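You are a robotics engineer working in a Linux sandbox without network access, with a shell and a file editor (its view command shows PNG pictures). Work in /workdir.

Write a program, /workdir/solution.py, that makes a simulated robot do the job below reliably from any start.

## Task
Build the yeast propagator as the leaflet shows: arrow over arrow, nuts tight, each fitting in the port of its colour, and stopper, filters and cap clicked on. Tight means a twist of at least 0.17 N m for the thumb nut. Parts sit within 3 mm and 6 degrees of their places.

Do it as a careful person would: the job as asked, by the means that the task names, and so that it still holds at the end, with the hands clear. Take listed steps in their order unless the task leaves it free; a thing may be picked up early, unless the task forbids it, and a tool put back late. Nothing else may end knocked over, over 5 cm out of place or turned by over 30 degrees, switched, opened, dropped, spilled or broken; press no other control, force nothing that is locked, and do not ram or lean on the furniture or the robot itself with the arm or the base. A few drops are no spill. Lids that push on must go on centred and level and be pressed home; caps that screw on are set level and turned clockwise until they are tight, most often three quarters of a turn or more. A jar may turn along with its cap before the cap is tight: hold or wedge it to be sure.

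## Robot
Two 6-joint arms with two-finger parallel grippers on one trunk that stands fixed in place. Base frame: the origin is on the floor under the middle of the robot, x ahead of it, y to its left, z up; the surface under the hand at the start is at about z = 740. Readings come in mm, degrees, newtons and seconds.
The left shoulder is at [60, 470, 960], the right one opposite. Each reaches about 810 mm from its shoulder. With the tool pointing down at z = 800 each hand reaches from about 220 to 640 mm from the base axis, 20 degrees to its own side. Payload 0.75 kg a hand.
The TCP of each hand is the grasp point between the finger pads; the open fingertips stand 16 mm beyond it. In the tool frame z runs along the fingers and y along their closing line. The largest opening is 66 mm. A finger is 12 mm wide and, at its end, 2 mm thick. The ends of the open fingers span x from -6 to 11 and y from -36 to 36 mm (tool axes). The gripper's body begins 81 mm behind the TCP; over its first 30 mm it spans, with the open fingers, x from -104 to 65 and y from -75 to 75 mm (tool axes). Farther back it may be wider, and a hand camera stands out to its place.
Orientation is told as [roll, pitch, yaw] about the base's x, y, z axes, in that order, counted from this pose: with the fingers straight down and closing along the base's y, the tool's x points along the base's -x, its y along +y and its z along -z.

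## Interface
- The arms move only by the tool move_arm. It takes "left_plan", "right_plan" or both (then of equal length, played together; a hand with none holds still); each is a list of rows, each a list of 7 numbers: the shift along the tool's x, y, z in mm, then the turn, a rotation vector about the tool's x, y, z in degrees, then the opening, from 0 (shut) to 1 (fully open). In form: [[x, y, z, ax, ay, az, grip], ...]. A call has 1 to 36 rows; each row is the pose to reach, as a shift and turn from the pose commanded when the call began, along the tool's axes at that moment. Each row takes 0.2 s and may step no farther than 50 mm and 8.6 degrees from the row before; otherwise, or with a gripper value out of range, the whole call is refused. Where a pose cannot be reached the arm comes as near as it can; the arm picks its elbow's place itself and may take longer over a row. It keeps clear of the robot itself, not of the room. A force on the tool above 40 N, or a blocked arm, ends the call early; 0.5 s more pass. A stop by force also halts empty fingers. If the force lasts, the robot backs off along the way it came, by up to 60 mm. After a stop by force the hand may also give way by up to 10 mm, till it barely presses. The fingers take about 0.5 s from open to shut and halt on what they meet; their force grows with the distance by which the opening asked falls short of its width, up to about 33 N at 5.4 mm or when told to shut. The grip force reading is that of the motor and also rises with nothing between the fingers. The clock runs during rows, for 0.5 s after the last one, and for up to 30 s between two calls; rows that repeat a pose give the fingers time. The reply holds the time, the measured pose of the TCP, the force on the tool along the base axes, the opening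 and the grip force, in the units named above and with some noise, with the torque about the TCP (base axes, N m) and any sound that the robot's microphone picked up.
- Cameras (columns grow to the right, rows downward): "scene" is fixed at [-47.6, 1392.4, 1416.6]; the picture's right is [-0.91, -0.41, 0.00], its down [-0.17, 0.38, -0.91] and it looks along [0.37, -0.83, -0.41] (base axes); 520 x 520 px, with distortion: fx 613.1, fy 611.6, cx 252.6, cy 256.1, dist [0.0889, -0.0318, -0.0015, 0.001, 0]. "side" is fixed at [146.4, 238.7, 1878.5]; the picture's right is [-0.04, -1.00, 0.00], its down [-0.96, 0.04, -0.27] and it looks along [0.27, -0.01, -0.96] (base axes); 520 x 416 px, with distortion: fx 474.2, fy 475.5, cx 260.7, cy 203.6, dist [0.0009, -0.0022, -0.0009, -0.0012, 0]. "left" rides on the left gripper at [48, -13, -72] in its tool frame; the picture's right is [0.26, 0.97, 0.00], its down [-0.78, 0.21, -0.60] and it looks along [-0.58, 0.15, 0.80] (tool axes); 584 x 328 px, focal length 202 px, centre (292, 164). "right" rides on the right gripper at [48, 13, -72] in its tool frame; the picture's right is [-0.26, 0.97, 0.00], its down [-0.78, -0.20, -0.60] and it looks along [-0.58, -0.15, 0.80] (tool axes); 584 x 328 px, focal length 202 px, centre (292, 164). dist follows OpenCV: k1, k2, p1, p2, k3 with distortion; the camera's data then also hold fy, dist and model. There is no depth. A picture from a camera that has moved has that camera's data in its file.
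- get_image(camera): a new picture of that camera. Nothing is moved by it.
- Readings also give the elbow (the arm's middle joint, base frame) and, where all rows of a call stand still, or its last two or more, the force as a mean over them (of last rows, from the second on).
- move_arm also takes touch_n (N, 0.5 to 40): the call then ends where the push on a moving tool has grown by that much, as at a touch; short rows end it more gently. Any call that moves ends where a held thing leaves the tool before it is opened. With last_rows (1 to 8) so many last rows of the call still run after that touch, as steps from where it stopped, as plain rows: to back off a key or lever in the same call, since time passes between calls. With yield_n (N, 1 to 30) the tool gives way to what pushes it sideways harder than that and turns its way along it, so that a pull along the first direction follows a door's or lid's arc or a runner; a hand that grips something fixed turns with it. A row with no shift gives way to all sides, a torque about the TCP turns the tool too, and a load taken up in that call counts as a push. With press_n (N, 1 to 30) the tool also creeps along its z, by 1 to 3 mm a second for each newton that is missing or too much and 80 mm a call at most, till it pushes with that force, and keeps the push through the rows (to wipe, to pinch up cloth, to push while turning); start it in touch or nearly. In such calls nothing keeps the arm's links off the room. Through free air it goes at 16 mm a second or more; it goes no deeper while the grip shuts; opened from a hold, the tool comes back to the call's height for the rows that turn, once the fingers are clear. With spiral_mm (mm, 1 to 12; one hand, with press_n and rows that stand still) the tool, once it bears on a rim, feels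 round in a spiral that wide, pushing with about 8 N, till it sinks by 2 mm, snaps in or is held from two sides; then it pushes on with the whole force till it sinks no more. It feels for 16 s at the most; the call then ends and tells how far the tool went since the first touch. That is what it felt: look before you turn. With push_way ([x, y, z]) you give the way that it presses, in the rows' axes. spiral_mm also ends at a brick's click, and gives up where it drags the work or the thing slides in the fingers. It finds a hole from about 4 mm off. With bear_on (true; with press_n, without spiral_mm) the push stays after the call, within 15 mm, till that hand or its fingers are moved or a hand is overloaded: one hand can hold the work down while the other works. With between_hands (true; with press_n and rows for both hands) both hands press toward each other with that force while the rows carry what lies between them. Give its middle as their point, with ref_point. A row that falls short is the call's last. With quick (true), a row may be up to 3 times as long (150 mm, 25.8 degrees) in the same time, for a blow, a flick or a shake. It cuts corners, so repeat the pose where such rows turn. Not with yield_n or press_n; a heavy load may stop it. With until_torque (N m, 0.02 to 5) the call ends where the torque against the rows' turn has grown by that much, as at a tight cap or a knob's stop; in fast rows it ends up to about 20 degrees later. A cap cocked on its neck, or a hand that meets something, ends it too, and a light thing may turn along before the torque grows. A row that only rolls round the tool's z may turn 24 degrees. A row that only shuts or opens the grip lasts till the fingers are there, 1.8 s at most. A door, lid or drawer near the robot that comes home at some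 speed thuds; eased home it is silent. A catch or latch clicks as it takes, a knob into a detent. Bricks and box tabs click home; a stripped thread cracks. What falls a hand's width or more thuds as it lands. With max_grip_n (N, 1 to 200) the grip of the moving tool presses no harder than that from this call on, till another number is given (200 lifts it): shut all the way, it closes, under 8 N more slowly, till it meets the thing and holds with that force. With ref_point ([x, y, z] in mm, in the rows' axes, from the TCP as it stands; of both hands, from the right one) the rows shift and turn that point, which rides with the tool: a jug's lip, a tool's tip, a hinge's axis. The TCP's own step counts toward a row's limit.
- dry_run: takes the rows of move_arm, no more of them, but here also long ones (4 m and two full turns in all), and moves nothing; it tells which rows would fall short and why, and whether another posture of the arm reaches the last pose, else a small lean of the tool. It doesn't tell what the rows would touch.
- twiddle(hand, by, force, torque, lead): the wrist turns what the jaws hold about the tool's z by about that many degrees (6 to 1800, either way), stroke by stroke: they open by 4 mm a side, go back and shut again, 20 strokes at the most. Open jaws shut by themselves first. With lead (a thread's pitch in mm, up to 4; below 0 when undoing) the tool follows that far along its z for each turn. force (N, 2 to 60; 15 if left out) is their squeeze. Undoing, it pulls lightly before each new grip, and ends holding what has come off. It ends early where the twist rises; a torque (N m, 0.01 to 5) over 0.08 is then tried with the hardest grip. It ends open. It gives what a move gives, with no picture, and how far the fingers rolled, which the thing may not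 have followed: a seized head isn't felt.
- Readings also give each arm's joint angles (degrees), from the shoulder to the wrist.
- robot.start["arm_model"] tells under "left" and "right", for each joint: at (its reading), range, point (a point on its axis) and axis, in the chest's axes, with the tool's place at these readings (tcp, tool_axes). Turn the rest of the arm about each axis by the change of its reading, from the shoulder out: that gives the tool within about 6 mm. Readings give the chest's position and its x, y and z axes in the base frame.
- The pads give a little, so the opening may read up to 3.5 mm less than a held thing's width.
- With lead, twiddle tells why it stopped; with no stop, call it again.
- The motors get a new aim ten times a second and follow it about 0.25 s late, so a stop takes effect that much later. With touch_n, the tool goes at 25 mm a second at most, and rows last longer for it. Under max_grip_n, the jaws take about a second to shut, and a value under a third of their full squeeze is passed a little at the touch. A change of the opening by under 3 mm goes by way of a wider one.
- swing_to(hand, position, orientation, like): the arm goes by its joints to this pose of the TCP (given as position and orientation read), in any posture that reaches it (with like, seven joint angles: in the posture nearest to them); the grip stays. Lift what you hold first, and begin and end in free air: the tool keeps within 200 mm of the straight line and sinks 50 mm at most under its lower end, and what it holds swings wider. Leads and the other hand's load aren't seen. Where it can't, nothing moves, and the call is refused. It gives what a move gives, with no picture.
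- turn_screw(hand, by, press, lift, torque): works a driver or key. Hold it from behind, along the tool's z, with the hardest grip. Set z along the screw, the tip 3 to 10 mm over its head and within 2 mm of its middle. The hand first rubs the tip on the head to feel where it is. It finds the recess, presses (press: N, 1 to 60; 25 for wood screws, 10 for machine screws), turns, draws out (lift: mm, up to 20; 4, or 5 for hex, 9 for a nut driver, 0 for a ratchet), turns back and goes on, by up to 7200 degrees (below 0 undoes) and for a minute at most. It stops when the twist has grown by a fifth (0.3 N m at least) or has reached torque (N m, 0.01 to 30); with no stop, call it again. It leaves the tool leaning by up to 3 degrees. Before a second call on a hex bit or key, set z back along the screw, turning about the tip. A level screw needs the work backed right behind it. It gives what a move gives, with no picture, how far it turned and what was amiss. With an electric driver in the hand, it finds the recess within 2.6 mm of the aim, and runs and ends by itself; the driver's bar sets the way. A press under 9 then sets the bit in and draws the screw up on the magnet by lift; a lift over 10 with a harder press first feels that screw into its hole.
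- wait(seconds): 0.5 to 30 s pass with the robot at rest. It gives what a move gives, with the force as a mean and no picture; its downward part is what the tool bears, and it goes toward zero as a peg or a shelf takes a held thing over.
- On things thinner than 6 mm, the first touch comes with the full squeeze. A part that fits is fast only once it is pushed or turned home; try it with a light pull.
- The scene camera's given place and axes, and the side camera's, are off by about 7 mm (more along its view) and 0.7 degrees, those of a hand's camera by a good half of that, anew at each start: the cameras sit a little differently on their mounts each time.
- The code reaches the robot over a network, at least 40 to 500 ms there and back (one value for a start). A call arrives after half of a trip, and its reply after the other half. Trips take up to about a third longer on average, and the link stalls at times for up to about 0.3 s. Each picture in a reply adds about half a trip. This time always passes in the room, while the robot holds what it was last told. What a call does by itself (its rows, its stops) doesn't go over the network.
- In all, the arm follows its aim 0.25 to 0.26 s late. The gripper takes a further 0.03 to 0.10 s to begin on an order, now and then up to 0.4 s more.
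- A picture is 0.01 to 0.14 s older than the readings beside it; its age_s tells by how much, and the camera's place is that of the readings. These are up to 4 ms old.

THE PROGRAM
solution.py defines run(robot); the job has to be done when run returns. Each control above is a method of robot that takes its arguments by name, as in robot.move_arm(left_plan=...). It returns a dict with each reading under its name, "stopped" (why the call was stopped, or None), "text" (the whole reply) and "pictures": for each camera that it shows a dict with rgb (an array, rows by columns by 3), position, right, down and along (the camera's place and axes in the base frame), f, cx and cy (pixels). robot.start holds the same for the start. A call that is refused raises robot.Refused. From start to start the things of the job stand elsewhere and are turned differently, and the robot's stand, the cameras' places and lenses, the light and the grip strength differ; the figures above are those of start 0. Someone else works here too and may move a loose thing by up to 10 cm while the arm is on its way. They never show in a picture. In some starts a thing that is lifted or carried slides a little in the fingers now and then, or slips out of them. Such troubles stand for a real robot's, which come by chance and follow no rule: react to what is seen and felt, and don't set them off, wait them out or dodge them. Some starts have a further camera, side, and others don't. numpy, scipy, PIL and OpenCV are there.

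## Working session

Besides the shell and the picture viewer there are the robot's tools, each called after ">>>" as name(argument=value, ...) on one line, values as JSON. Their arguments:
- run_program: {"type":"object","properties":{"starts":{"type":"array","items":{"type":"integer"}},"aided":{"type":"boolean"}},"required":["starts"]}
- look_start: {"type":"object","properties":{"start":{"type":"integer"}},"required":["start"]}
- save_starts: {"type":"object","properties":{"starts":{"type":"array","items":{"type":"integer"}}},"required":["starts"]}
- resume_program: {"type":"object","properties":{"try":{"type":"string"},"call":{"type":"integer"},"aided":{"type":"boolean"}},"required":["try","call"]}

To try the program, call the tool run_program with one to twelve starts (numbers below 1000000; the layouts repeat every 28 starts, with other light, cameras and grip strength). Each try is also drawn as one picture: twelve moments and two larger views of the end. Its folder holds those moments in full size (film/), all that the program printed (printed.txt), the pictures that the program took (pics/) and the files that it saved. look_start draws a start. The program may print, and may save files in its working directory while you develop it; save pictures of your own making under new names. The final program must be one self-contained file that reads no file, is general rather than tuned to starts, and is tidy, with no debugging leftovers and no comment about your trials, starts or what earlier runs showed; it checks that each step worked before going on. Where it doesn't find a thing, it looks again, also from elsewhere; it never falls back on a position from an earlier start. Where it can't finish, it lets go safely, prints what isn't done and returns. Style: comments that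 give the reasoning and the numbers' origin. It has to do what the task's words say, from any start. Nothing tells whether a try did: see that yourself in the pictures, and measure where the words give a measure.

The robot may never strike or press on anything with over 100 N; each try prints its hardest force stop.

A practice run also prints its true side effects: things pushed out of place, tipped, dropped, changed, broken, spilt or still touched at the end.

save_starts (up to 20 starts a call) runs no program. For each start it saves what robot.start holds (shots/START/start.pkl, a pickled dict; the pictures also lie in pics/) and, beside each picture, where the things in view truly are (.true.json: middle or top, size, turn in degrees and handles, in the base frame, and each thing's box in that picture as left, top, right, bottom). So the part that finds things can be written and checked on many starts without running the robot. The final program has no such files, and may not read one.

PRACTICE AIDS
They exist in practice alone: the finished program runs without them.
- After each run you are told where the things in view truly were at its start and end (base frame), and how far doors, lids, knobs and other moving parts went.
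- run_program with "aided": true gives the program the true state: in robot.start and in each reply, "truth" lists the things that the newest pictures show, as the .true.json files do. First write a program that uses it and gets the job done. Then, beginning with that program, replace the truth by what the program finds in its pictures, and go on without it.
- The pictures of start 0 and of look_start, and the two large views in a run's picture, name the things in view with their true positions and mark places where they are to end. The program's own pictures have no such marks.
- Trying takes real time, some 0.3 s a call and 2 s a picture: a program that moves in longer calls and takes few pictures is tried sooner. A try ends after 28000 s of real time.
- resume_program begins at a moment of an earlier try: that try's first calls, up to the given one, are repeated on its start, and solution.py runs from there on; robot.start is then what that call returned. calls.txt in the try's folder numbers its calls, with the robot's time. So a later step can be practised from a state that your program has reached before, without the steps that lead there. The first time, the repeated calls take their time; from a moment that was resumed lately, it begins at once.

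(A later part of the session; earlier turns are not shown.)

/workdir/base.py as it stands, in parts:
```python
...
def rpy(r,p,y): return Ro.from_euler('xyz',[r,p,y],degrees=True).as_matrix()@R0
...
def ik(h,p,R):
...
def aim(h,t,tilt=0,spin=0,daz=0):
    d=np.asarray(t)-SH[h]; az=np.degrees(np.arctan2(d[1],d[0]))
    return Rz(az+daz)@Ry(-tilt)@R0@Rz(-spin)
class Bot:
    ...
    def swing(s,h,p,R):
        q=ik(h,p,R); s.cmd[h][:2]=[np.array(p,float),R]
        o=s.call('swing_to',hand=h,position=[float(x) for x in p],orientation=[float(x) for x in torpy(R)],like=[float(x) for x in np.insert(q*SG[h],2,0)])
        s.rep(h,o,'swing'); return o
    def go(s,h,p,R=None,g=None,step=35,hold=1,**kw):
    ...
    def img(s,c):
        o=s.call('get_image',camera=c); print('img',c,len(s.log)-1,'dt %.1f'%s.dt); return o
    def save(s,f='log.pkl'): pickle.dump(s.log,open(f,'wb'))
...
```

View /workdir/v/a.png

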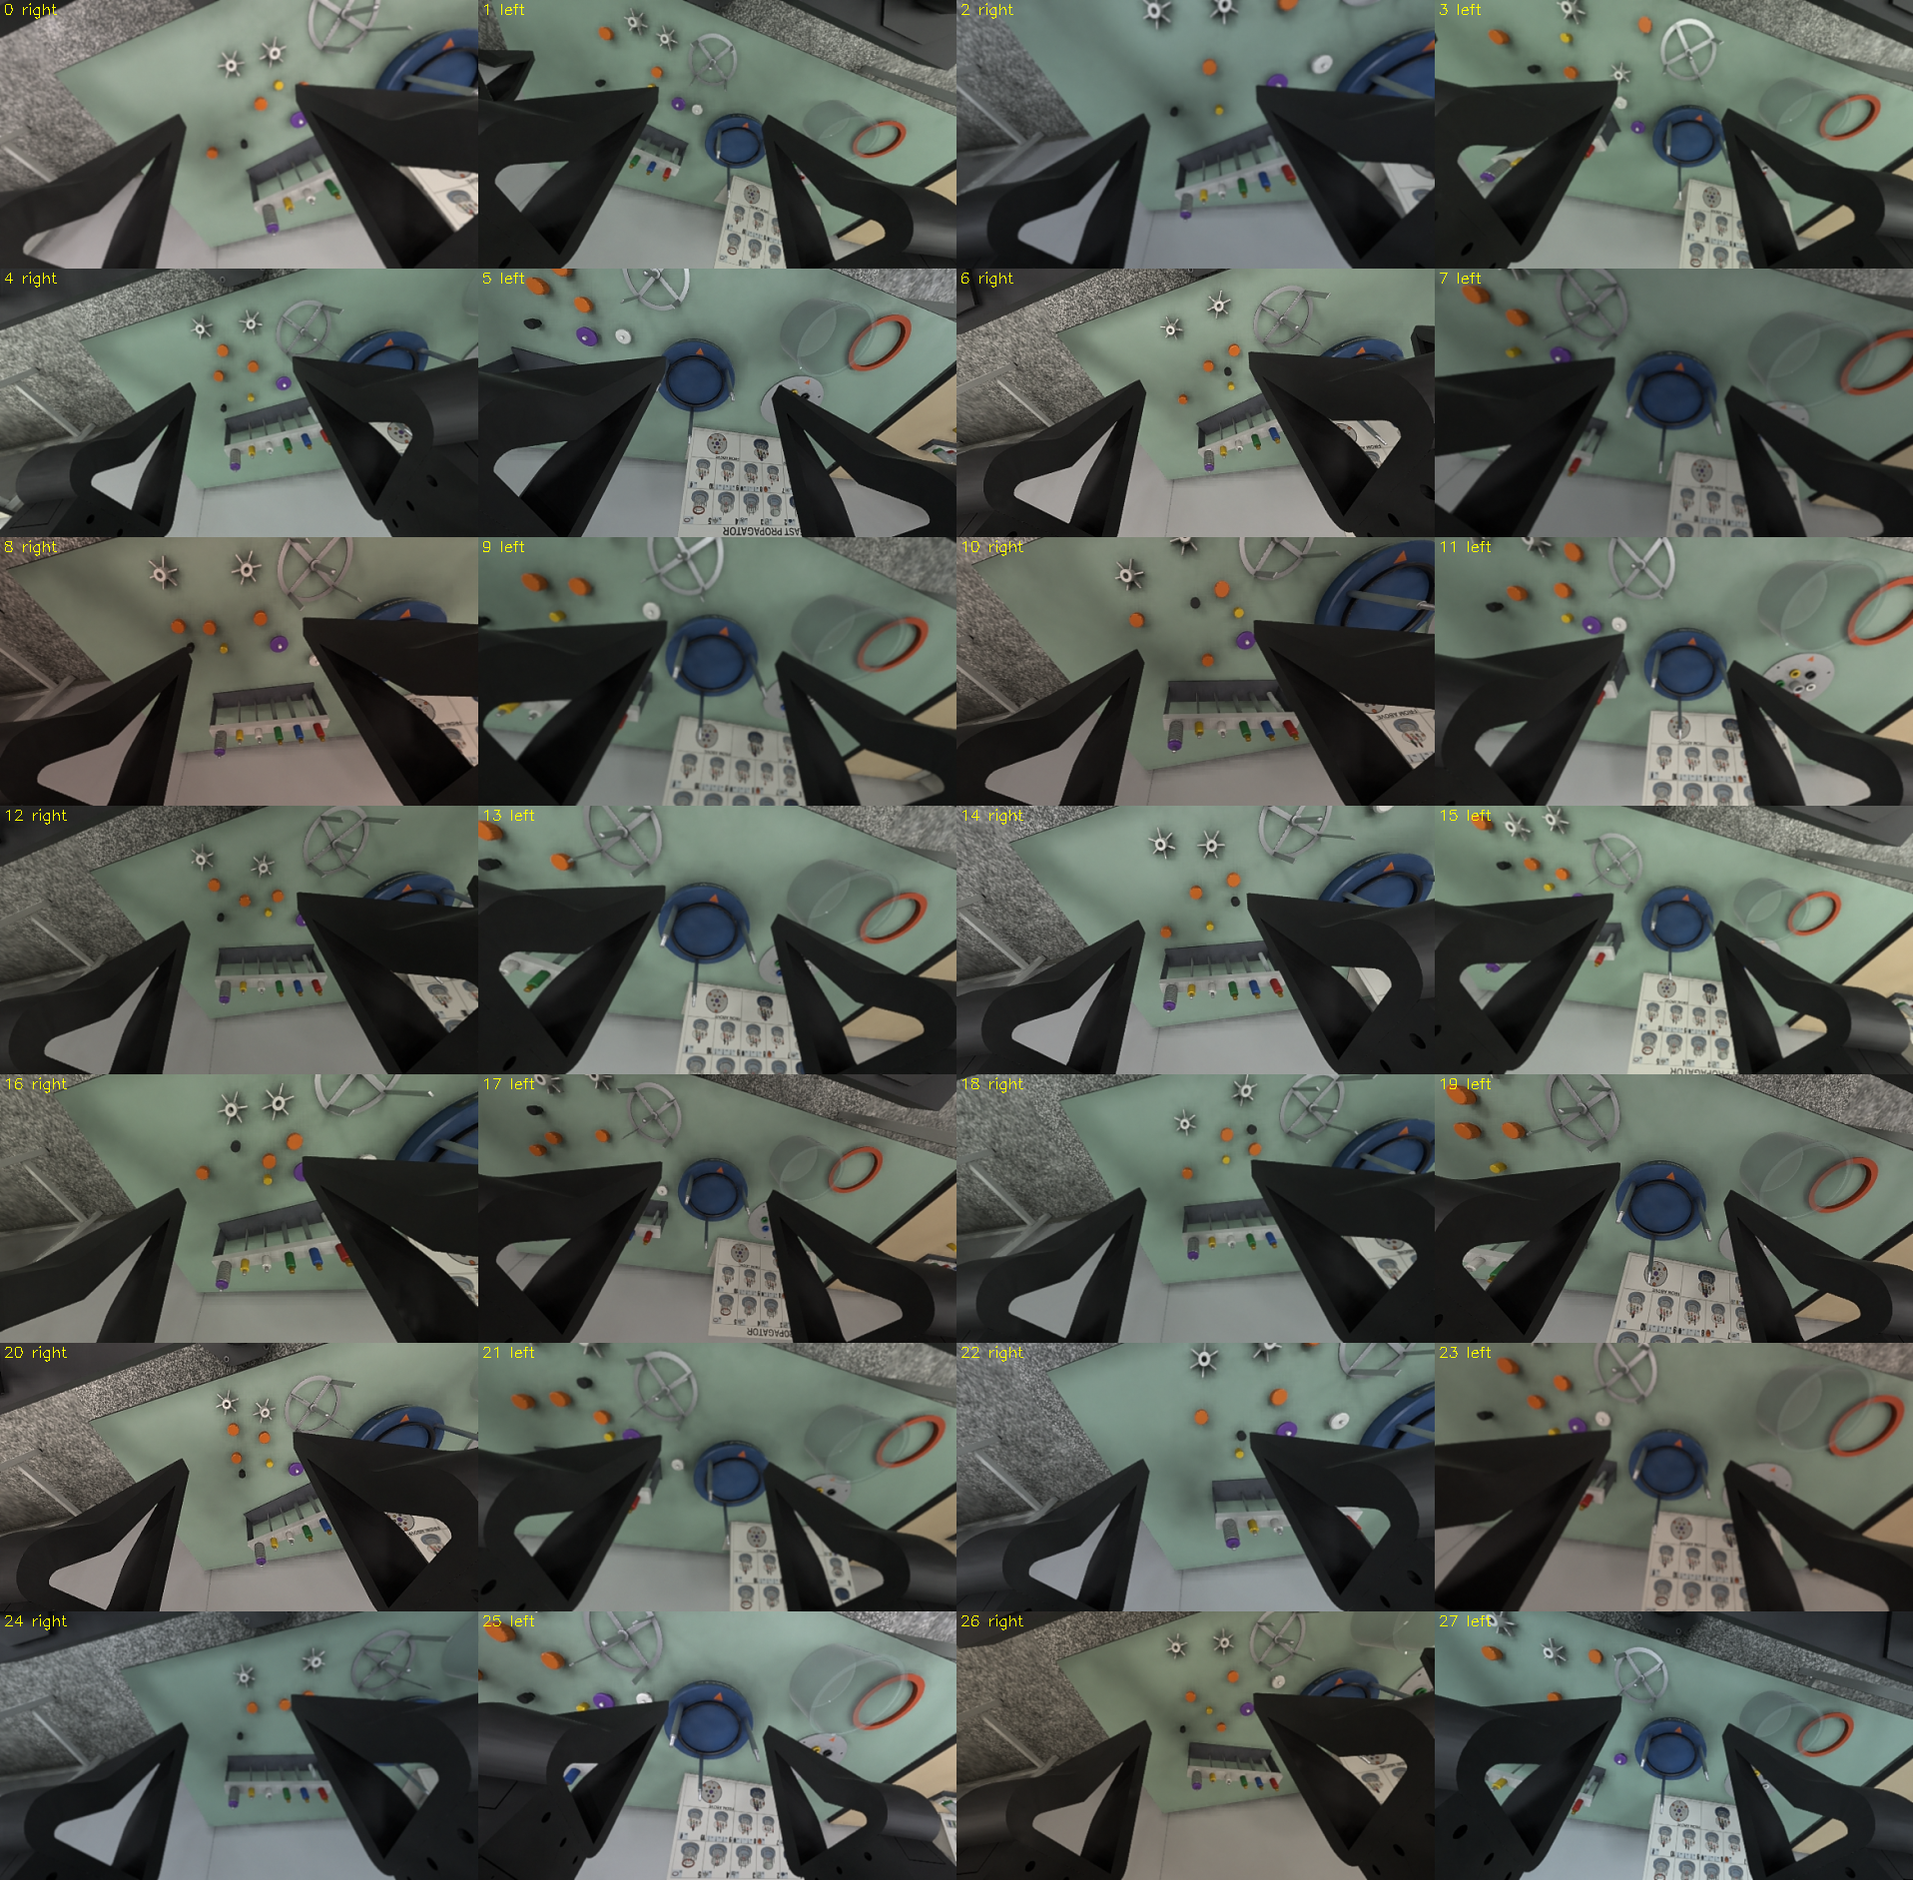

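```bash
cd /workdir; cat base.py > solution.py; cat >> solution.py <<'E'
SUR={'left':[(330,300,1020,0,0,20,1),(340,560,1000,0,0,0,1),(440,480,980,10,75,0,1),(460,420,980,10,-75,0,.5),(560,500,980,30,0,0,.5),(520,260,980,30,0,-50,.15),(440,300,990,30,0,50,.15),(450,60,990,30,0,0,1),(330,120,980,0,-40,0,1),(280,350,1120,-10,0,0,1)],
'right':[(330,-150,1020,0,0,-40,1),(300,-300,1000,0,0,0,1),(400,-150,980,10,75,0,1),(400,-150,980,10,-75,0,.5),(540,-250,990,30,0,0,.5),(560,-60,1000,45,0,0,.15),(440,-100,990,30,0,50,.15),(440,-200,990,30,0,-50,1),(380,80,1000,35,0,0,1),(260,-200,1120,-10,0,0,1)]}
def run(robot):
    import os
    print(os.getcwd(),os.path.exists('/workdir/base.py'),time.time(),os.cpu_count())
    b=Bot(robot)
    b.swing('right',[300,-300,1050],rpy(0,0,0))
    b.swing('left',[330,300,1050],rpy(0,0,0))
    for h in SUR:
        for x,y,z,t,s,d,g in SUR[h]:
            b.go(h,[x,y,z],aim(h,[x,y,z],t,s,d),g,step=48); b.img(h)
    print(time.time())
    b.save()
E
python - <<'E'
exec(open('/workdir/solution.py').read())
for h in SUR:
    for x,y,z,t,s,d,g in SUR[h]: print(h,ik(h,[x,y,z],aim(h,[x,y,z],t,s,d)).round(0))
E
df -h /workdir | tail -1
```

```text
left [-32.  -7. 106.   0.  81. -20.]
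left [ 18. -11. 114.   0.  77.   0.]
left [  2.  -0. 107.  -0.  64. -75.]
left [ -7.   4. 101.   0.  65.  75.]
left [ 3. 11. 97.  0. 42. -0.]
left [-15.  20.  84. -29.  64.  70.]
left [-36.   3. 105.  31.  61. -75.]
left [-46.  23.  77.  -0.  50.  -0.]
left [-52.  17.  82.   0.  81.  40.]
left [-29. -13.  93.  -0. 110.  -0.]
right [50. 12. 82.  0. 86. 40.]
right [ 35. -11. 114.   0.  77.  -0.]
right [ 43.  16.  85.   0.  69. -75.]
right [43. 16. 85.  0. 69. 75.]
right [25. 15. 88.  0. 46. -0.]
right [39. 32. 66.  0. 37.  0.]
right [ 35.  24.  75.  28.  67. -67.]
right [ 46.  12.  93. -29.  62.  72.]
right [60. 35. 56. -0. 54.  0.]
right [ 53.   3.  75.   0. 112.  -0.]
/dev/vda        252G  1.6G   80G   2% /
```

>>> run_program(starts=[0,1,2,3,7,8,10,12,22,23,24,26])

```text
start 0: the program ran to its end; ended at 66 s after 42 calls; force stops 0; side effects: none; picture: runs/008_start0/film.png
truly, at the start (base frame, mm): propagator stand middle [506.0, 259.0, 821.0], turned -90.0 degrees; culture vessel middle [353.0, 445.0, 792.0], turned -90.0 degrees; baffle cage middle [323.0, 101.0, 782.0], turned -88.0 degrees; impeller middle [338.0, -29.0, 754.0], turned -86.0 degrees; impeller middle [332.0, -107.0, 754.0], turned -102.0 degrees; vessel gasket middle [344.0, 644.0, 746.0], turned -73.0 degrees; head plate middle [559.0, 513.0, 754.0], turned -85.0 degrees; acidity probe middle [573.0, 93.0, 820.0], turned -77.0 degrees; oxygen probe middle [584.0, 48.0, 820.0], turned -77.0 degrees; temperature probe middle [594.0, 3.0, 820.0], turned -77.0 degrees; air pipe middle [604.0, -42.0, 815.0], turned -77.0 degrees; sample pipe middle [615.0, -87.0, 815.0], turned -77.0 degrees; exhaust condenser middle [625.0, -131.0, 867.0], turned -77.0 degrees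; thumb nut middle [422.0, 12.0, 752.0], turned 7.0 degrees; thumb nut middle [422.0, -76.0, 752.0], turned -9.0 degrees; thumb nut middle [501.0, -220.0, 752.0], turned 8.0 degrees
truly, at the end (base frame, mm): propagator stand middle [506.0, 259.0, 821.0], turned -90.0 degrees; culture vessel middle [353.0, 445.0, 792.0], turned -90.0 degrees; baffle cage middle [323.0, 101.0, 782.0], turned -88.0 degrees; impeller middle [338.0, -29.0, 754.0], turned -86.0 degrees; impeller middle [332.0, -107.0, 754.0], turned -102.0 degrees; vessel gasket middle [344.0, 644.0, 746.0], turned -73.0 degrees; head plate middle [559.0, 513.0, 754.0], turned -85.0 degrees; acidity probe middle [573.0, 93.0, 820.0], turned -77.0 degrees; oxygen probe middle [584.0, 48.0, 820.0], turned -77.0 degrees; temperature probe middle [594.0, 3.0, 820.0], turned -77.0 degrees; air pipe middle [604.0, -42.0, 815.0], turned -77.0 degrees; sample pipe middle [615.0, -87.0, 815.0], turned -77.0 degrees; exhaust condenser middle [625.0, -131.0, 867.0], turned -77.0 degrees; thumb nut middle [422.0, 12.0, 752.0], turned 7.0 degrees; thumb nut middle [422.0, -76.0, 752.0], turned -9.0 degrees; thumb nut middle [501.0, -220.0, 752.0], turned 8.0 degrees
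 -9.2] [0.9 0.5 0.2] dq [ 0.1  0.2  1.2  0.3 -0.3  0. ] F [-4.7, 5.2, -0.9] [-0.09, -0.15, 0.0] w 65.8 0.0 None dt 2.6 t 28.6
img left 18 dt 1.7
19 left go [330. 120. 980.] err [ -0.2  -1.  -14.7] [1.4 1.1 0.1] dq [-0.   1.9  0.  -0.  -0.  -0.1] F [4.4, -4.5, -0.2] [-0.13, -0.14, 0.01] w 65.8 0.0 None dt 2.0 t 31.3
img left 20 dt 1.2
21 left go [ 280.  350. 1120.] err [ 0.1 -2.4 -8.5] [ 0.9  1.6 -0.3] dq [-0.5  1.1  0.8  0.  -0.1 -0.2] F [0.1, -0.5, -3.2] [-0.12, -0.09, 0.01] w 65.8 0.1 None dt 2.4 t 34.4
img left 22 dt 1.8
23 right go [ 330. -150. 1020.] err [ 0.1 -2.6 -7. ] [-0.8  0.7 -0. ] dq [-0.2  0.5  0.6  0.  -0.  -0.2] F [-3.4, -3.6, -1.2] [0.11, -0.09, 0.02] w 65.9 0.0 None dt 1.3 t 36.5
img right 24 dt 0.9
25 right go [ 300. -300. 1000.] err [-0.3 -0.2 -5.9] [-1.   1.2 -0.1] dq [ 0.1  1.3 -0.1 -0.1  0.4  0.2] F [3.6, 3.5, 1.2] [-0.06, 0.08, 0.0] w 65.9 0.0 None dt 1.2 t 38.6
img right 26 dt 0.9
27 right go [ 400. -150.  980.] err [-1.6 -5.1 -7.5] [-1.   0.8 -0.4] dq [-0.3  0.2  1.1 -0.2  0.   0.1] F [-3.7, -3.9, -1.1] [-0.17, 0.06, -0.02] w 65.9 0.0 None dt 2.8 t 42.1
img right 28 dt 2.0
29 right go [ 400. -150.  980.] err [-1.6 -2.  -6.6] [-0.8  0.8  0. ] dq [-0.1  0.5  0.6 -0.   0.1 -0.1] F [0.4, -0.1, 0.4] [-0.02, 0.04, 0.0] w 32.9 0.1 None dt 3.5 t 47.2
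img right 30 dt 1.3
31 right go [ 540. -250.  990.] err [-0.9 -1.2 -4.9] [-0.5  0.7 -0.2] dq [-0.   0.4  0.2 -0.3  0.3  0.3] F [-0.1, 0.5, 2.3] [-0.08, 0.11, 0.02] w 32.9 0.1 None dt 1.8 t 50.0
img right 32 dt 0.9
33 right go [ 560.  -60. 1000.] err [ -3.8  -2.  -12.4] [-1.1  1.3  0.2] dq [ 0.1  0.3  1.1 -0.1  0.4 -0. ] F [-5.3, -3.5, -0.6] [-0.14, 0.1, -0.02] w 9.8 0.0 None dt 1.3 t 52.1
img right 34 dt 0.9
35 right go [ 440. -100.  990.] err [ -0.9   0.  -20.9] [-1.5  1.7 -0. ] dq [ 0.2  2.   0.3 -0.3 -0.1  0.1] F [3.9, 3.3, -2.0] [0.07, -0.12, -0.03] w 9.8 0.0 None dt 2.2 t 55.0
img right 36 dt 1.2
37 right go [ 440. -200.  990.] err [-2.  -2.6 -7.1] [-0.7  0.7  0. ] dq [-0.1  0.3  0.9 -0.  -0.2  0. ] F [-3.4, -4.7, -1.1] [0.03, -0.06, 0.04] w 65.6 0.1 None dt 2.9 t 59.2
img right 38 dt 1.2
39 right go [ 380.   80. 1000.] err [-0.3 -3.5 -9.5] [-0.9  0.6 -0.3] dq [-0.1  0.1  1.1 -0.2 -0.1  0.3] F [-5.2, -7.6, -1.7] [0.1, -0.1, -0.01] w 65.6 0.1 None dt 2.7 t 62.5
img right 40 dt 1.0
41 right go [ 260. -200. 1120.] err [ 2.5  4.7 -7.3] [-0.9  0.5  0.1] dq [ 0.1  1.5 -0.3 -0.  -0.2  0. ] F [3.1, 5.1, 2.3] [0.13, -0.06, 0.03] w 65.6 0.1 None dt 1.8 t 65.2
img right 42 dt 1.3
1797927613.6162312

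start 1: the program ran to its end; ended at 65 s after 42 calls; force stops 0; side effects: none; picture: runs/008_start1/film.png
truly, at the start (base frame, mm): propagator stand middle [532.0, 326.0, 821.0], turned -86.0 degrees; culture vessel middle [370.0, 542.0, 792.0], turned -95.0 degrees; baffle cage middle [330.0, 179.0, 782.0], turned -79.0 degrees; impeller middle [316.0, 64.0, 754.0], turned -91.0 degrees; impeller middle [308.0, -6.0, 754.0], turned -91.0 degrees; vessel gasket middle [372.0, 726.0, 746.0], turned -85.0 degrees; head plate middle [559.0, 592.0, 754.0], turned -91.0 degrees; acidity probe middle [630.0, 150.0, 820.0], turned -100.0 degrees; oxygen probe middle [622.0, 105.0, 820.0], turned -100.0 degrees; temperature probe middle [613.0, 59.0, 820.0], turned -100.0 degrees; air pipe middle [605.0, 14.0, 815.0], turned -100.0 degrees; sample pipe middle [597.0, -31.0, 815.0], turned -100.0 degrees; exhaust condenser middle [588.0, -76.0, 867.0], turned -100.0 degrees; thumb nut middle [397.0, 54.0, 752.0], turned 1.0 degrees; thumb nut middle [509.0, 38.0, 752.0], turned -10.0 degrees; thumb nut middle [352.0, -68.0, 752.0], turned 24.0 degrees
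truly, at the end (base frame, mm): propagator stand middle [532.0, 326.0, 821.0], turned -86.0 degrees; culture vessel middle [370.0, 542.0, 792.0], turned -95.0 degrees; baffle cage middle [330.0, 179.0, 782.0], turned -79.0 degrees; impeller middle [316.0, 64.0, 754.0], turned -91.0 degrees; impeller middle [308.0, -6.0, 754.0], turned -91.0 degrees; vessel gasket middle [372.0, 726.0, 746.0], turned -85.0 degrees; head plate middle [559.0, 592.0, 754.0], turned -91.0 degrees; acidity probe middle [630.0, 150.0, 820.0], turned -100.0 degrees; oxygen probe middle [622.0, 105.0, 820.0], turned -100.0 degrees; temperature probe middle [613.0, 59.0, 820.0], turned -100.0 degrees; air pipe middle [605.0, 14.0, 815.0], turned -100.0 degrees; sample pipe middle [597.0, -31.0, 815.0], turned -100.0 degrees; exhaust condenser middle [588.0, -76.0, 867.0], turned -100.0 degrees; thumb nut middle [397.0, 54.0, 752.0], turned 1.0 degrees; thumb nut middle [509.0, 38.0, 752.0], turned -10.0 degrees; thumb nut middle [352.0, -68.0, 752.0], turned 24.0 degrees
  0.8 -0. ] dq [-0.1  0.5  0.6  0.2  0.2  0. ] F [-4.5, 4.2, -1.4] [-0.1, -0.15, 0.02] w 65.9 0.1 None dt 2.1 t 28.6
img left 18 dt 1.5
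19 left go [330. 120. 980.] err [  0.6  -0.2 -14.4] [1.5 1.2 0.2] dq [ 0.1  1.9 -0.1 -0.1  0.1 -0.1] F [4.0, -3.6, -1.4] [-0.14, -0.14, -0.02] w 65.9 0.1 None dt 2.1 t 31.3
img left 20 dt 1.0
21 left go [ 280.  350. 1120.] err [ 0.5 -0.8 -8.6] [ 0.8  1.3 -0.2] dq [-0.1  0.9  1.   0.1 -0.3  0.1] F [1.6, -0.9, -2.8] [-0.13, -0.16, -0.02] w 65.9 0.1 None dt 1.7 t 34.3
img left 22 dt 1.4
23 right go [ 330. -150. 1020.] err [-2.7 -0.8 -6.4] [-0.8  0.6  0.2] dq [ 0.3  0.3  0.8 -0.1 -0.1  0. ] F [-4.1, -3.9, -1.5] [0.16, -0.06, 0.02] w 66.0 0.0 None dt 1.5 t 36.3
img right 24 dt 0.9
25 right go [ 300. -300. 1000.] err [-1.3  0.5 -5.3] [-0.6  0.9 -0.1] dq [0.3 0.9 0.2 0.  0.1 0.3] F [4.4, 2.6, 1.0] [-0.07, 0.16, -0.05] w 66.0 0.0 None dt 1.2 t 38.4
img right 26 dt 0.8
27 right go [ 400. -150.  980.] err [-1.6 -3.1 -7.7] [-0.9  0.9 -0. ] dq [-0.1  0.6  0.6 -0.1  0.2 -0.1] F [-4.5, -3.5, -0.6] [-0.06, -0.03, 0.04] w 66.0 0.0 None dt 2.5 t 41.8
img right 28 dt 1.3
29 right go [ 400. -150.  980.] err [-1.  -2.1 -7.4] [-0.8  0.7  0.4] dq [-0.1  0.6  0.5 -0.   0.  -0.6] F [-0.3, -1.0, -0.4] [-0.08, -0.03, 0.0] w 33.2 0.0 None dt 2.9 t 46.9
img right 30 dt 1.3
31 right go [ 540. -250.  990.] err [ -2.3  -1.5 -11.1] [-0.9  1.6 -0.3] dq [ 0.1  0.9  0.3 -0.5  0.6  0.6] F [-0.2, -0.4, 0.0] [-0.13, 0.07, 0.0] w 33.2 0.0 None dt 1.8 t 49.7
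img right 32 dt 0.7
33 right go [ 560.  -60. 1000.] err [ -4.   -0.4 -11.6] [-1.   1.2  0.2] dq [ 0.1  0.4  0.7  0.1  0.5 -0.1] F [-6.4, -5.2, -0.2] [-0.05, 0.1, -0.02] w 10.2 0.1 None dt 1.4 t 51.7
img right 34 dt 1.0
35 right go [ 440. -100.  990.] err [ -1.   -0.8 -21.4] [-1.6  2.1 -0. ] dq [ 0.1  2.1  0.3 -0.3  0.2  0.2] F [1.5, 1.8, -2.5] [0.04, -0.13, -0.05] w 10.2 0.0 None dt 1.8 t 54.8
img right 36 dt 0.8
37 right go [ 440. -200.  990.] err [-2.7 -3.7 -7.5] [-0.5  0.8 -0.2] dq [-0.2  0.1  1.1  0.2 -0.3  0. ] F [-3.2, -4.2, -1.1] [0.14, 0.02, 0.06] w 65.8 0.0 None dt 2.6 t 58.9
img right 38 dt 1.2
39 right go [ 380.   80. 1000.] err [ -0.2  -3.1 -10.9] [-1.1  0.5 -0.2] dq [-0.1  0.2  1.2 -0.2 -0.3  0.1] F [-4.9, -8.1, -2.5] [0.09, -0.1, -0.01] w 65.8 0.0 None dt 1.8 t 62.2
img right 40 dt 0.8
41 right go [ 260. -200. 1120.] err [ 1.5  3.8 -7.4] [-0.8  0.9  0.1] dq [ 0.1  1.3  0.   0.2 -0.1  0. ] F [3.8, 5.2, 2.0] [0.12, -0.06, 0.03] w 65.8 0.1 None dt 1.6 t 64.8
img right 42 dt 1.2
1797927638.3187115

start 2: the program ran to its end; ended at 63 s after 42 calls; force stops 0; side effects: none; picture: runs/008_start2/film.png
truly, at the start (base frame, mm): propagator stand middle [524.0, 157.0, 821.0], turned -88.0 degrees; culture vessel middle [342.0, 353.0, 792.0], turned -88.0 degrees; baffle cage middle [314.0, 64.0, 782.0], turned -91.0 degrees; impeller middle [329.0, -150.0, 754.0], turned -124.0 degrees; impeller middle [315.0, -254.0, 754.0], turned -78.0 degrees; vessel gasket middle [331.0, 564.0, 746.0], turned -83.0 degrees; head plate middle [552.0, 470.0, 754.0], turned -86.0 degrees; acidity probe middle [606.0, -65.0, 820.0], turned -71.0 degrees; oxygen probe middle [621.0, -109.0, 820.0], turned -71.0 degrees; temperature probe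 middle [636.0, -152.0, 820.0], turned -71.0 degrees; air pipe middle [650.0, -196.0, 815.0], turned -71.0 degrees; sample pipe middle [665.0, -239.0, 815.0], turned -71.0 degrees; exhaust condenser middle [680.0, -283.0, 867.0], turned -71.0 degrees; thumb nut middle [280.0, -58.0, 752.0], turned -1.0 degrees; thumb nut middle [342.0, -58.0, 752.0], turned -21.0 degrees; thumb nut middle [414.0, -185.0, 752.0], turned 22.0 degrees
truly, at the end (base frame, mm): propagator stand middle [524.0, 157.0, 821.0], turned -88.0 degrees; culture vessel middle [342.0, 353.0, 792.0], turned -88.0 degrees; baffle cage middle [314.0, 64.0, 782.0], turned -91.0 degrees; impeller middle [329.0, -150.0, 754.0], turned -124.0 degrees; impeller middle [315.0, -254.0, 754.0], turned -78.0 degrees; vessel gasket middle [331.0, 564.0, 746.0], turned -83.0 degrees; head plate middle [552.0, 470.0, 754.0], turned -86.0 degrees; acidity probe middle [606.0, -65.0, 820.0], turned -71.0 degrees; oxygen probe middle [621.0, -109.0, 820.0], turned -71.0 degrees; temperature probe middle [636.0, -152.0, 820.0], turned -71.0 degrees; air pipe middle [650.0, -196.0, 815.0], turned -71.0 degrees; sample pipe middle [665.0, -239.0, 815.0], turned -71.0 degrees; exhaust condenser middle [680.0, -283.0, 867.0], turned -71.0 degrees; thumb nut middle [280.0, -58.0, 752.0], turned -1.0 degrees; thumb nut middle [342.0, -58.0, 752.0], turned -21.0 degrees; thumb nut middle [414.0, -185.0, 752.0], turned 22.0 degrees
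4] [0.8 0.4 0.2] dq [-0.1 -0.   1.6  0.4 -0.6 -0.3] F [-4.9, 4.6, -1.8] [-0.08, -0.15, 0.01] w 65.8 0.0 None dt 2.7 t 27.8
img left 18 dt 2.4
19 left go [330. 120. 980.] err [  0.9  -0.5 -14.7] [1.2 1.  0.3] dq [ 0.1  1.8  0.2 -0.  -0.3 -0.2] F [4.2, -5.0, -1.2] [-0.16, -0.06, -0.01] w 65.8 0.1 None dt 1.8 t 30.4
img left 20 dt 1.1
21 left go [ 280.  350. 1120.] err [ 0.5 -0.9 -7.5] [ 0.8  1.5 -0.3] dq [-0.2  1.1  0.7  0.   0.1  0.2] F [0.4, -0.1, -2.4] [-0.07, -0.13, -0.01] w 65.8 0.1 None dt 2.4 t 33.4
img left 22 dt 1.4
23 right go [ 330. -150. 1020.] err [-0.9 -3.4 -7.2] [-0.7  0.7  0.1] dq [-0.2  0.2  1.   0.1 -0.2 -0.4] F [-4.3, -4.7, -1.9] [0.09, -0.11, 0.01] w 66.0 0.1 None dt 1.5 t 35.3
img right 24 dt 1.2
25 right go [ 300. -300. 1000.] err [-0.1  0.9 -6. ] [-0.7  1.  -0.2] dq [0.1 1.2 0.  0.  0.1 0.3] F [4.3, 3.3, 1.1] [-0.09, 0.14, -0.02] w 66.0 0.1 None dt 1.6 t 37.3
img right 26 dt 0.9
27 right go [ 400. -150.  980.] err [-1.5 -3.3 -7. ] [-0.8  0.9 -0.4] dq [-0.2  0.4  0.6 -0.1  0.2  0.3] F [-4.9, -4.4, -1.5] [0.01, -0.03, 0.02] w 66.0 0.1 None dt 2.1 t 40.8
img right 28 dt 1.6
29 right go [ 400. -150.  980.] err [-1.1 -2.1 -7. ] [-0.8  0.7  0.3] dq [-0.1  0.5  0.5 -0.   0.  -0.4] F [-0.7, -2.5, -0.9] [0.03, -0.05, 0.0] w 33.0 0.0 None dt 3.8 t 45.7
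img right 30 dt 0.9
31 right go [ 540. -250.  990.] err [ -2.8  -1.1 -11.1] [-0.6  1.5 -0.3] dq [ 0.1  0.8  0.5 -0.1  0.5  0.3] F [1.0, 0.9, 1.0] [-0.05, 0.07, 0.04] w 33.0 0.2 None dt 2.4 t 48.5
img right 32 dt 0.8
33 right go [ 560.  -60. 1000.] err [ -5.    0.1 -12.4] [-0.8  1.3 -0.1] dq [ 0.3  0.3  1.1 -0.3  0.2  0.6] F [-6.1, -5.1, -1.1] [0.04, 0.0, 0.01] w 10.1 0.1 None dt 1.3 t 50.4
img right 34 dt 0.9
35 right go [ 440. -100.  990.] err [  0.   -0.5 -19.9] [-1.3  1.7  0.1] dq [-0.   2.   0.3 -0.1 -0.1 -0.3] F [5.2, 3.3, -1.2] [0.09, -0.11, -0.08] w 10.1 0.0 None dt 1.9 t 53.1
img right 36 dt 1.5
37 right go [ 440. -200.  990.] err [-2.4 -2.2 -8.2] [-0.7  0.8  0. ] dq [-0.1  0.3  0.9  0.2 -0.3 -0.1] F [-4.0, -3.9, -1.2] [0.12, -0.04, 0.07] w 66.1 0.1 None dt 3.1 t 57.1
img right 38 dt 0.9
39 right go [ 380.   80. 1000.] err [ -1.1  -3.  -11.6] [-1.3  0.8  0.1] dq [-0.1  0.3  1.   0.1  0.1 -0.2] F [-4.3, -8.0, -2.0] [0.1, -0.12, 0.0] w 66.1 0.1 None dt 2.6 t 60.2
img right 40 dt 1.2
41 right go [ 260. -200. 1120.] err [ 1.6  4.1 -9.2] [-0.9  0.5  0. ] dq [ 0.2  1.2  0.4 -0.1 -0.6  0.2] F [4.2, 5.8, 1.7] [0.15, -0.07, -0.02] w 66.1 0.0 None dt 1.5 t 62.8
img right 42 dt 0.9
1797927609.128033

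start 3: the program ran to its end; ended at 60 s after 42 calls; force stops 0; side effects: none; picture: runs/008_start3/film.png
truly, at the start (base frame, mm): propagator stand middle [526.0, 255.0, 821.0], turned -90.0 degrees; culture vessel middle [354.0, 458.0, 792.0], turned -95.0 degrees; baffle cage middle [316.0, 182.0, 782.0], turned -91.0 degrees; impeller middle [402.0, 47.0, 754.0], turned -61.0 degrees; impeller middle [308.0, -56.0, 754.0], turned -92.0 degrees; vessel gasket middle [343.0, 645.0, 746.0], turned -84.0 degrees; head plate middle [554.0, 522.0, 754.0], turned -89.0 degrees; acidity probe middle [551.0, 26.0, 820.0], turned -60.0 degrees; oxygen probe middle [574.0, -14.0, 820.0], turned -60.0 degrees; temperature probe middle [596.0, -54.0, 820.0], turned -60.0 degrees; air pipe middle [619.0, -94.0, 815.0], turned -60.0 degrees; sample pipe middle [642.0, -134.0, 815.0], turned -60.0 degrees; exhaust condenser middle [664.0, -175.0, 867.0], turned -60.0 degrees; thumb nut middle [293.0, 84.0, 752.0], turned 31.0 degrees; thumb nut middle [430.0, -59.0, 752.0], turned 7.0 degrees; thumb nut middle [400.0, -197.0, 752.0], turned 11.0 degrees
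truly, at the end (base frame, mm): propagator stand middle [526.0, 255.0, 821.0], turned -90.0 degrees; culture vessel middle [354.0, 458.0, 792.0], turned -95.0 degrees; baffle cage middle [316.0, 182.0, 782.0], turned -91.0 degrees; impeller middle [402.0, 47.0, 754.0], turned -61.0 degrees; impeller middle [308.0, -56.0, 754.0], turned -92.0 degrees; vessel gasket middle [343.0, 645.0, 746.0], turned -84.0 degrees; head plate middle [554.0, 522.0, 754.0], turned -89.0 degrees; acidity probe middle [551.0, 26.0, 820.0], turned -60.0 degrees; oxygen probe middle [574.0, -14.0, 820.0], turned -60.0 degrees; temperature probe middle [596.0, -54.0, 820.0], turned -60.0 degrees; air pipe middle [619.0, -94.0, 815.0], turned -60.0 degrees; sample pipe middle [642.0, -134.0, 815.0], turned -60.0 degrees; exhaust condenser middle [664.0, -175.0, 867.0], turned -60.0 degrees; thumb nut middle [293.0, 84.0, 752.0], turned 31.0 degrees; thumb nut middle [430.0, -59.0, 752.0], turned 7.0 degrees; thumb nut middle [400.0, -197.0, 752.0], turned 11.0 degrees
] [1.  0.4 0.3] dq [ 0.   0.2  1.4  0.5 -0.5 -0.3] F [-5.7, 4.7, -2.0] [-0.06, -0.11, -0.01] w 66.0 0.1 None dt 2.3 t 26.7
img left 18 dt 1.6
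19 left go [330. 120. 980.] err [  0.7  -0.5 -13.7] [1.3 0.9 0.2] dq [-0.   1.8  0.   0.1 -0.1 -0.2] F [4.2, -6.5, 0.3] [-0.16, -0.1, 0.0] w 66.0 0.0 None dt 1.8 t 29.1
img left 20 dt 0.8
21 left go [ 280.  350. 1120.] err [ 1.5 -4.  -7.2] [ 0.9  1.4 -0.5] dq [-0.6  1.5  0.2  0.   0.1 -0.1] F [-0.1, -0.1, -3.4] [-0.11, -0.08, -0.02] w 66.0 0.2 None dt 1.8 t 31.9
img left 22 dt 1.3
23 right go [ 330. -150. 1020.] err [-0.7 -2.4 -8.6] [-0.6  0.6  0.1] dq [-0.1  0.3  1.2  0.1 -0.6 -0.3] F [-4.0, -5.1, -2.1] [0.07, -0.11, -0.02] w 65.6 0.1 None dt 1.2 t 33.6
img right 24 dt 0.9
25 right go [ 300. -300. 1000.] err [-0.4  1.4 -6.4] [-0.6  1.   0.2] dq [0.2 1.2 0.1 0.1 0.  0. ] F [5.1, 3.6, 1.8] [-0.14, 0.08, 0.0] w 65.6 0.1 None dt 1.3 t 35.5
img right 26 dt 1.0
27 right go [ 400. -150.  980.] err [-0.8 -3.3 -6.2] [-0.8  0.8 -0.1] dq [-0.2  0.4  0.5 -0.2  0.2  0. ] F [-4.2, -3.5, -1.5] [-0.05, -0.02, 0.01] w 65.6 0.1 None dt 2.5 t 38.6
img right 28 dt 1.4
29 right go [ 400. -150.  980.] err [-1.  -2.4 -7.1] [-0.7  0.7  0.1] dq [-0.1  0.5  0.6 -0.   0.  -0.3] F [-3.3, -3.2, -2.4] [0.04, -0.12, 0.03] w 33.0 0.0 None dt 2.8 t 43.5
img right 30 dt 0.8
31 right go [ 540. -250.  990.] err [-1.  -1.6 -9.8] [-0.7  1.  -0.3] dq [-0.   0.8  0.4 -0.4  0.1  0.4] F [1.1, -0.1, 0.6] [-0.11, 0.12, 0.02] w 33.0 0.1 None dt 1.4 t 46.1
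img right 32 dt 1.2
33 right go [ 560.  -60. 1000.] err [ -3.8  -3.2 -11.4] [-1.2  1.2  0. ] dq [ 0.   0.1  1.2 -0.2  0.4 -0. ] F [-5.2, -4.7, -0.3] [-0.09, 0.08, 0.01] w 10.0 0.0 None dt 1.3 t 47.9
img right 34 dt 0.8
35 right go [ 440. -100.  990.] err [  0.3  -0.8 -20.5] [-1.5  1.7 -0.1] dq [-0.   2.   0.3 -0.3  0.   0.1] F [3.8, 3.1, -1.3] [0.1, -0.09, -0.09] w 10.0 0.0 None dt 1.4 t 50.6
img right 36 dt 1.0
37 right go [ 440. -200.  990.] err [-1.9 -2.9 -7.9] [-0.5  0.7  0. ] dq [-0.2  0.2  1.1  0.1 -0.5 -0.1] F [-2.9, -3.8, -1.2] [0.11, -0.03, 0.07] w 66.0 0.0 None dt 2.0 t 54.3
img right 38 dt 1.1
39 right go [ 380.   80. 1000.] err [ -0.6  -2.3 -10.4] [-1.2  0.4 -0.2] dq [ 0.1  0.4  0.7 -0.4  0.1  0.2] F [-4.1, -6.6, -1.0] [-0.04, -0.05, 0.0] w 66.0 0.1 None dt 1.6 t 57.3
img right 40 dt 0.8
41 right go [ 260. -200. 1120.] err [ 3.1  4.  -9.8] [-1.1  0.9 -0.1] dq [-0.1  1.7  0.   0.1 -0.2  0. ] F [2.3, 3.2, 1.1] [0.12, -0.04, -0.01] w 66.0 0.1 None dt 1.5 t 59.7
img right 42 dt 1.1
1797927635.4877744

start 7: the program ran to its end; ended at 61 s after 42 calls; force stops 0; side effects: none; picture: runs/008_start7/film.png
truly, at the start (base frame, mm): propagator stand middle [490.0, 150.0, 821.0], turned -90.0 degrees; culture vessel middle [341.0, 338.0, 792.0], turned -92.0 degrees; baffle cage middle [347.0, -20.0, 782.0], turned -90.0 degrees; impeller middle [309.0, -135.0, 754.0], turned -108.0 degrees; impeller middle [309.0, -224.0, 754.0], turned -72.0 degrees; vessel gasket middle [328.0, 544.0, 746.0], turned -91.0 degrees; head plate middle [547.0, 435.0, 754.0], turned -83.0 degrees; acidity probe middle [656.0, -35.0, 820.0], turned -102.0 degrees; oxygen probe middle [647.0, -80.0, 820.0], turned -102.0 degrees; temperature probe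 middle [637.0, -125.0, 820.0], turned -102.0 degrees; air pipe middle [628.0, -170.0, 815.0], turned -102.0 degrees; sample pipe middle [618.0, -215.0, 815.0], turned -102.0 degrees; exhaust condenser middle [609.0, -260.0, 867.0], turned -102.0 degrees; thumb nut middle [390.0, -146.0, 752.0], turned 1.0 degrees; thumb nut middle [368.0, -201.0, 752.0], turned 17.0 degrees; thumb nut middle [353.0, -290.0, 752.0], turned -31.0 degrees
truly, at the end (base frame, mm): propagator stand middle [490.0, 150.0, 821.0], turned -90.0 degrees; culture vessel middle [341.0, 338.0, 792.0], turned -92.0 degrees; baffle cage middle [347.0, -20.0, 782.0], turned -90.0 degrees; impeller middle [309.0, -135.0, 754.0], turned -108.0 degrees; impeller middle [309.0, -224.0, 754.0], turned -72.0 degrees; vessel gasket middle [328.0, 544.0, 746.0], turned -91.0 degrees; head plate middle [547.0, 435.0, 754.0], turned -83.0 degrees; acidity probe middle [656.0, -35.0, 820.0], turned -102.0 degrees; oxygen probe middle [647.0, -80.0, 820.0], turned -102.0 degrees; temperature probe middle [637.0, -125.0, 820.0], turned -102.0 degrees; air pipe middle [628.0, -170.0, 815.0], turned -102.0 degrees; sample pipe middle [618.0, -215.0, 815.0], turned -102.0 degrees; exhaust condenser middle [609.0, -260.0, 867.0], turned -102.0 degrees; thumb nut middle [390.0, -146.0, 752.0], turned 1.0 degrees; thumb nut middle [368.0, -201.0, 752.0], turned 17.0 degrees; thumb nut middle [353.0, -290.0, 752.0], turned -31.0 degrees
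.8 0.3] dq [ 0.4  0.2  1.1 -0.1 -0.1  0.2] F [-6.1, 5.5, -0.7] [-0.09, -0.16, -0.01] w 65.7 0.1 None dt 2.6 t 27.1
img left 18 dt 2.0
19 left go [330. 120. 980.] err [  2.5  -2.4 -13.3] [1.1 1.1 0.3] dq [ 0.2  2.2 -0.7 -0.1  0.1 -0.1] F [5.1, -6.0, 0.1] [-0.13, -0.06, 0.05] w 65.7 0.0 None dt 2.0 t 29.6
img left 20 dt 1.1
21 left go [ 280.  350. 1120.] err [ 1.2 -0.8 -8.3] [ 0.9  1.6 -0.3] dq [-0.1  1.2  0.6  0.1 -0.   0.3] F [-0.7, -0.4, -3.7] [-0.08, -0.13, 0.02] w 65.7 0.1 None dt 1.9 t 32.5
img left 22 dt 1.6
23 right go [ 330. -150. 1020.] err [-1.7 -3.2 -6. ] [-0.9  0.7 -0. ] dq [-0.   0.2  0.9  0.   0.1 -0.1] F [-4.8, -4.2, -2.1] [0.09, -0.08, 0.02] w 66.1 0.0 None dt 1.3 t 34.3
img right 24 dt 1.1
25 right go [ 300. -300. 1000.] err [ 2.5  3.4 -3.9] [-0.7  0.8 -0.4] dq [ 0.3  1.7 -0.9  0.   0.3  0.6] F [4.2, 2.9, 0.9] [0.12, -0.05, 0.01] w 66.1 0.1 None dt 1.4 t 36.2
img right 26 dt 0.9
27 right go [ 400. -150.  980.] err [-2.9 -6.3 -6.8] [-1.   0.8 -0.4] dq [-0.3 -0.2  1.5 -0.2 -0.1  0.2] F [-3.5, -4.2, -1.3] [-0.07, -0.05, 0.0] w 66.1 0.0 None dt 2.1 t 39.5
img right 28 dt 1.5
29 right go [ 400. -150.  980.] err [-1.1 -2.2 -6.2] [-0.7  0.5  0.2] dq [-0.1  0.4  0.6 -0.1 -0.1 -0.3] F [-0.3, -0.2, 0.7] [-0.15, 0.1, 0.02] w 32.9 0.1 None dt 3.2 t 44.4
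img right 30 dt 1.0
31 right go [ 540. -250.  990.] err [-2.  -1.7 -5.5] [-0.7  1.  -0.1] dq [-0.   0.4  0.1 -0.2  0.7  0.1] F [-2.1, -0.6, 0.7] [-0.12, 0.1, -0.04] w 32.9 0.0 None dt 2.6 t 47.0
img right 32 dt 0.8
33 right go [ 560.  -60. 1000.] err [ -4.9  -3.1 -12.1] [-1.3  1.4  0. ] dq [ 0.   0.1  1.3 -0.1  0.5 -0. ] F [-7.3, -5.4, -1.2] [-0.11, 0.11, 0.02] w 10.2 0.0 None dt 1.4 t 48.9
img right 34 dt 1.0
35 right go [ 440. -100.  990.] err [  1.3   1.3 -19.8] [-1.1  1.5 -0. ] dq [ 0.1  2.2  0.  -0.1 -0.3 -0.1] F [7.3, 5.4, -0.6] [-0.05, -0.16, -0.05] w 10.2 0.0 None dt 2.1 t 51.6
img right 36 dt 1.6
37 right go [ 440. -200.  990.] err [-1.3 -3.5 -8.4] [-0.5  0.8  0.1] dq [-0.3  0.2  1.1  0.2 -0.6 -0.3] F [-2.8, -4.0, -1.6] [0.14, 0.0, 0.06] w 65.7 0.1 None dt 2.8 t 55.5
img right 38 dt 1.0
39 right go [ 380.   80. 1000.] err [ -1.2  -3.4 -11.3] [-1.4  0.6 -0.2] dq [-0.   0.2  1.1 -0.3  0.1  0.2] F [-4.6, -6.5, -0.6] [-0.09, -0.01, 0.02] w 65.7 0.1 None dt 2.5 t 58.7
img right 40 dt 1.4
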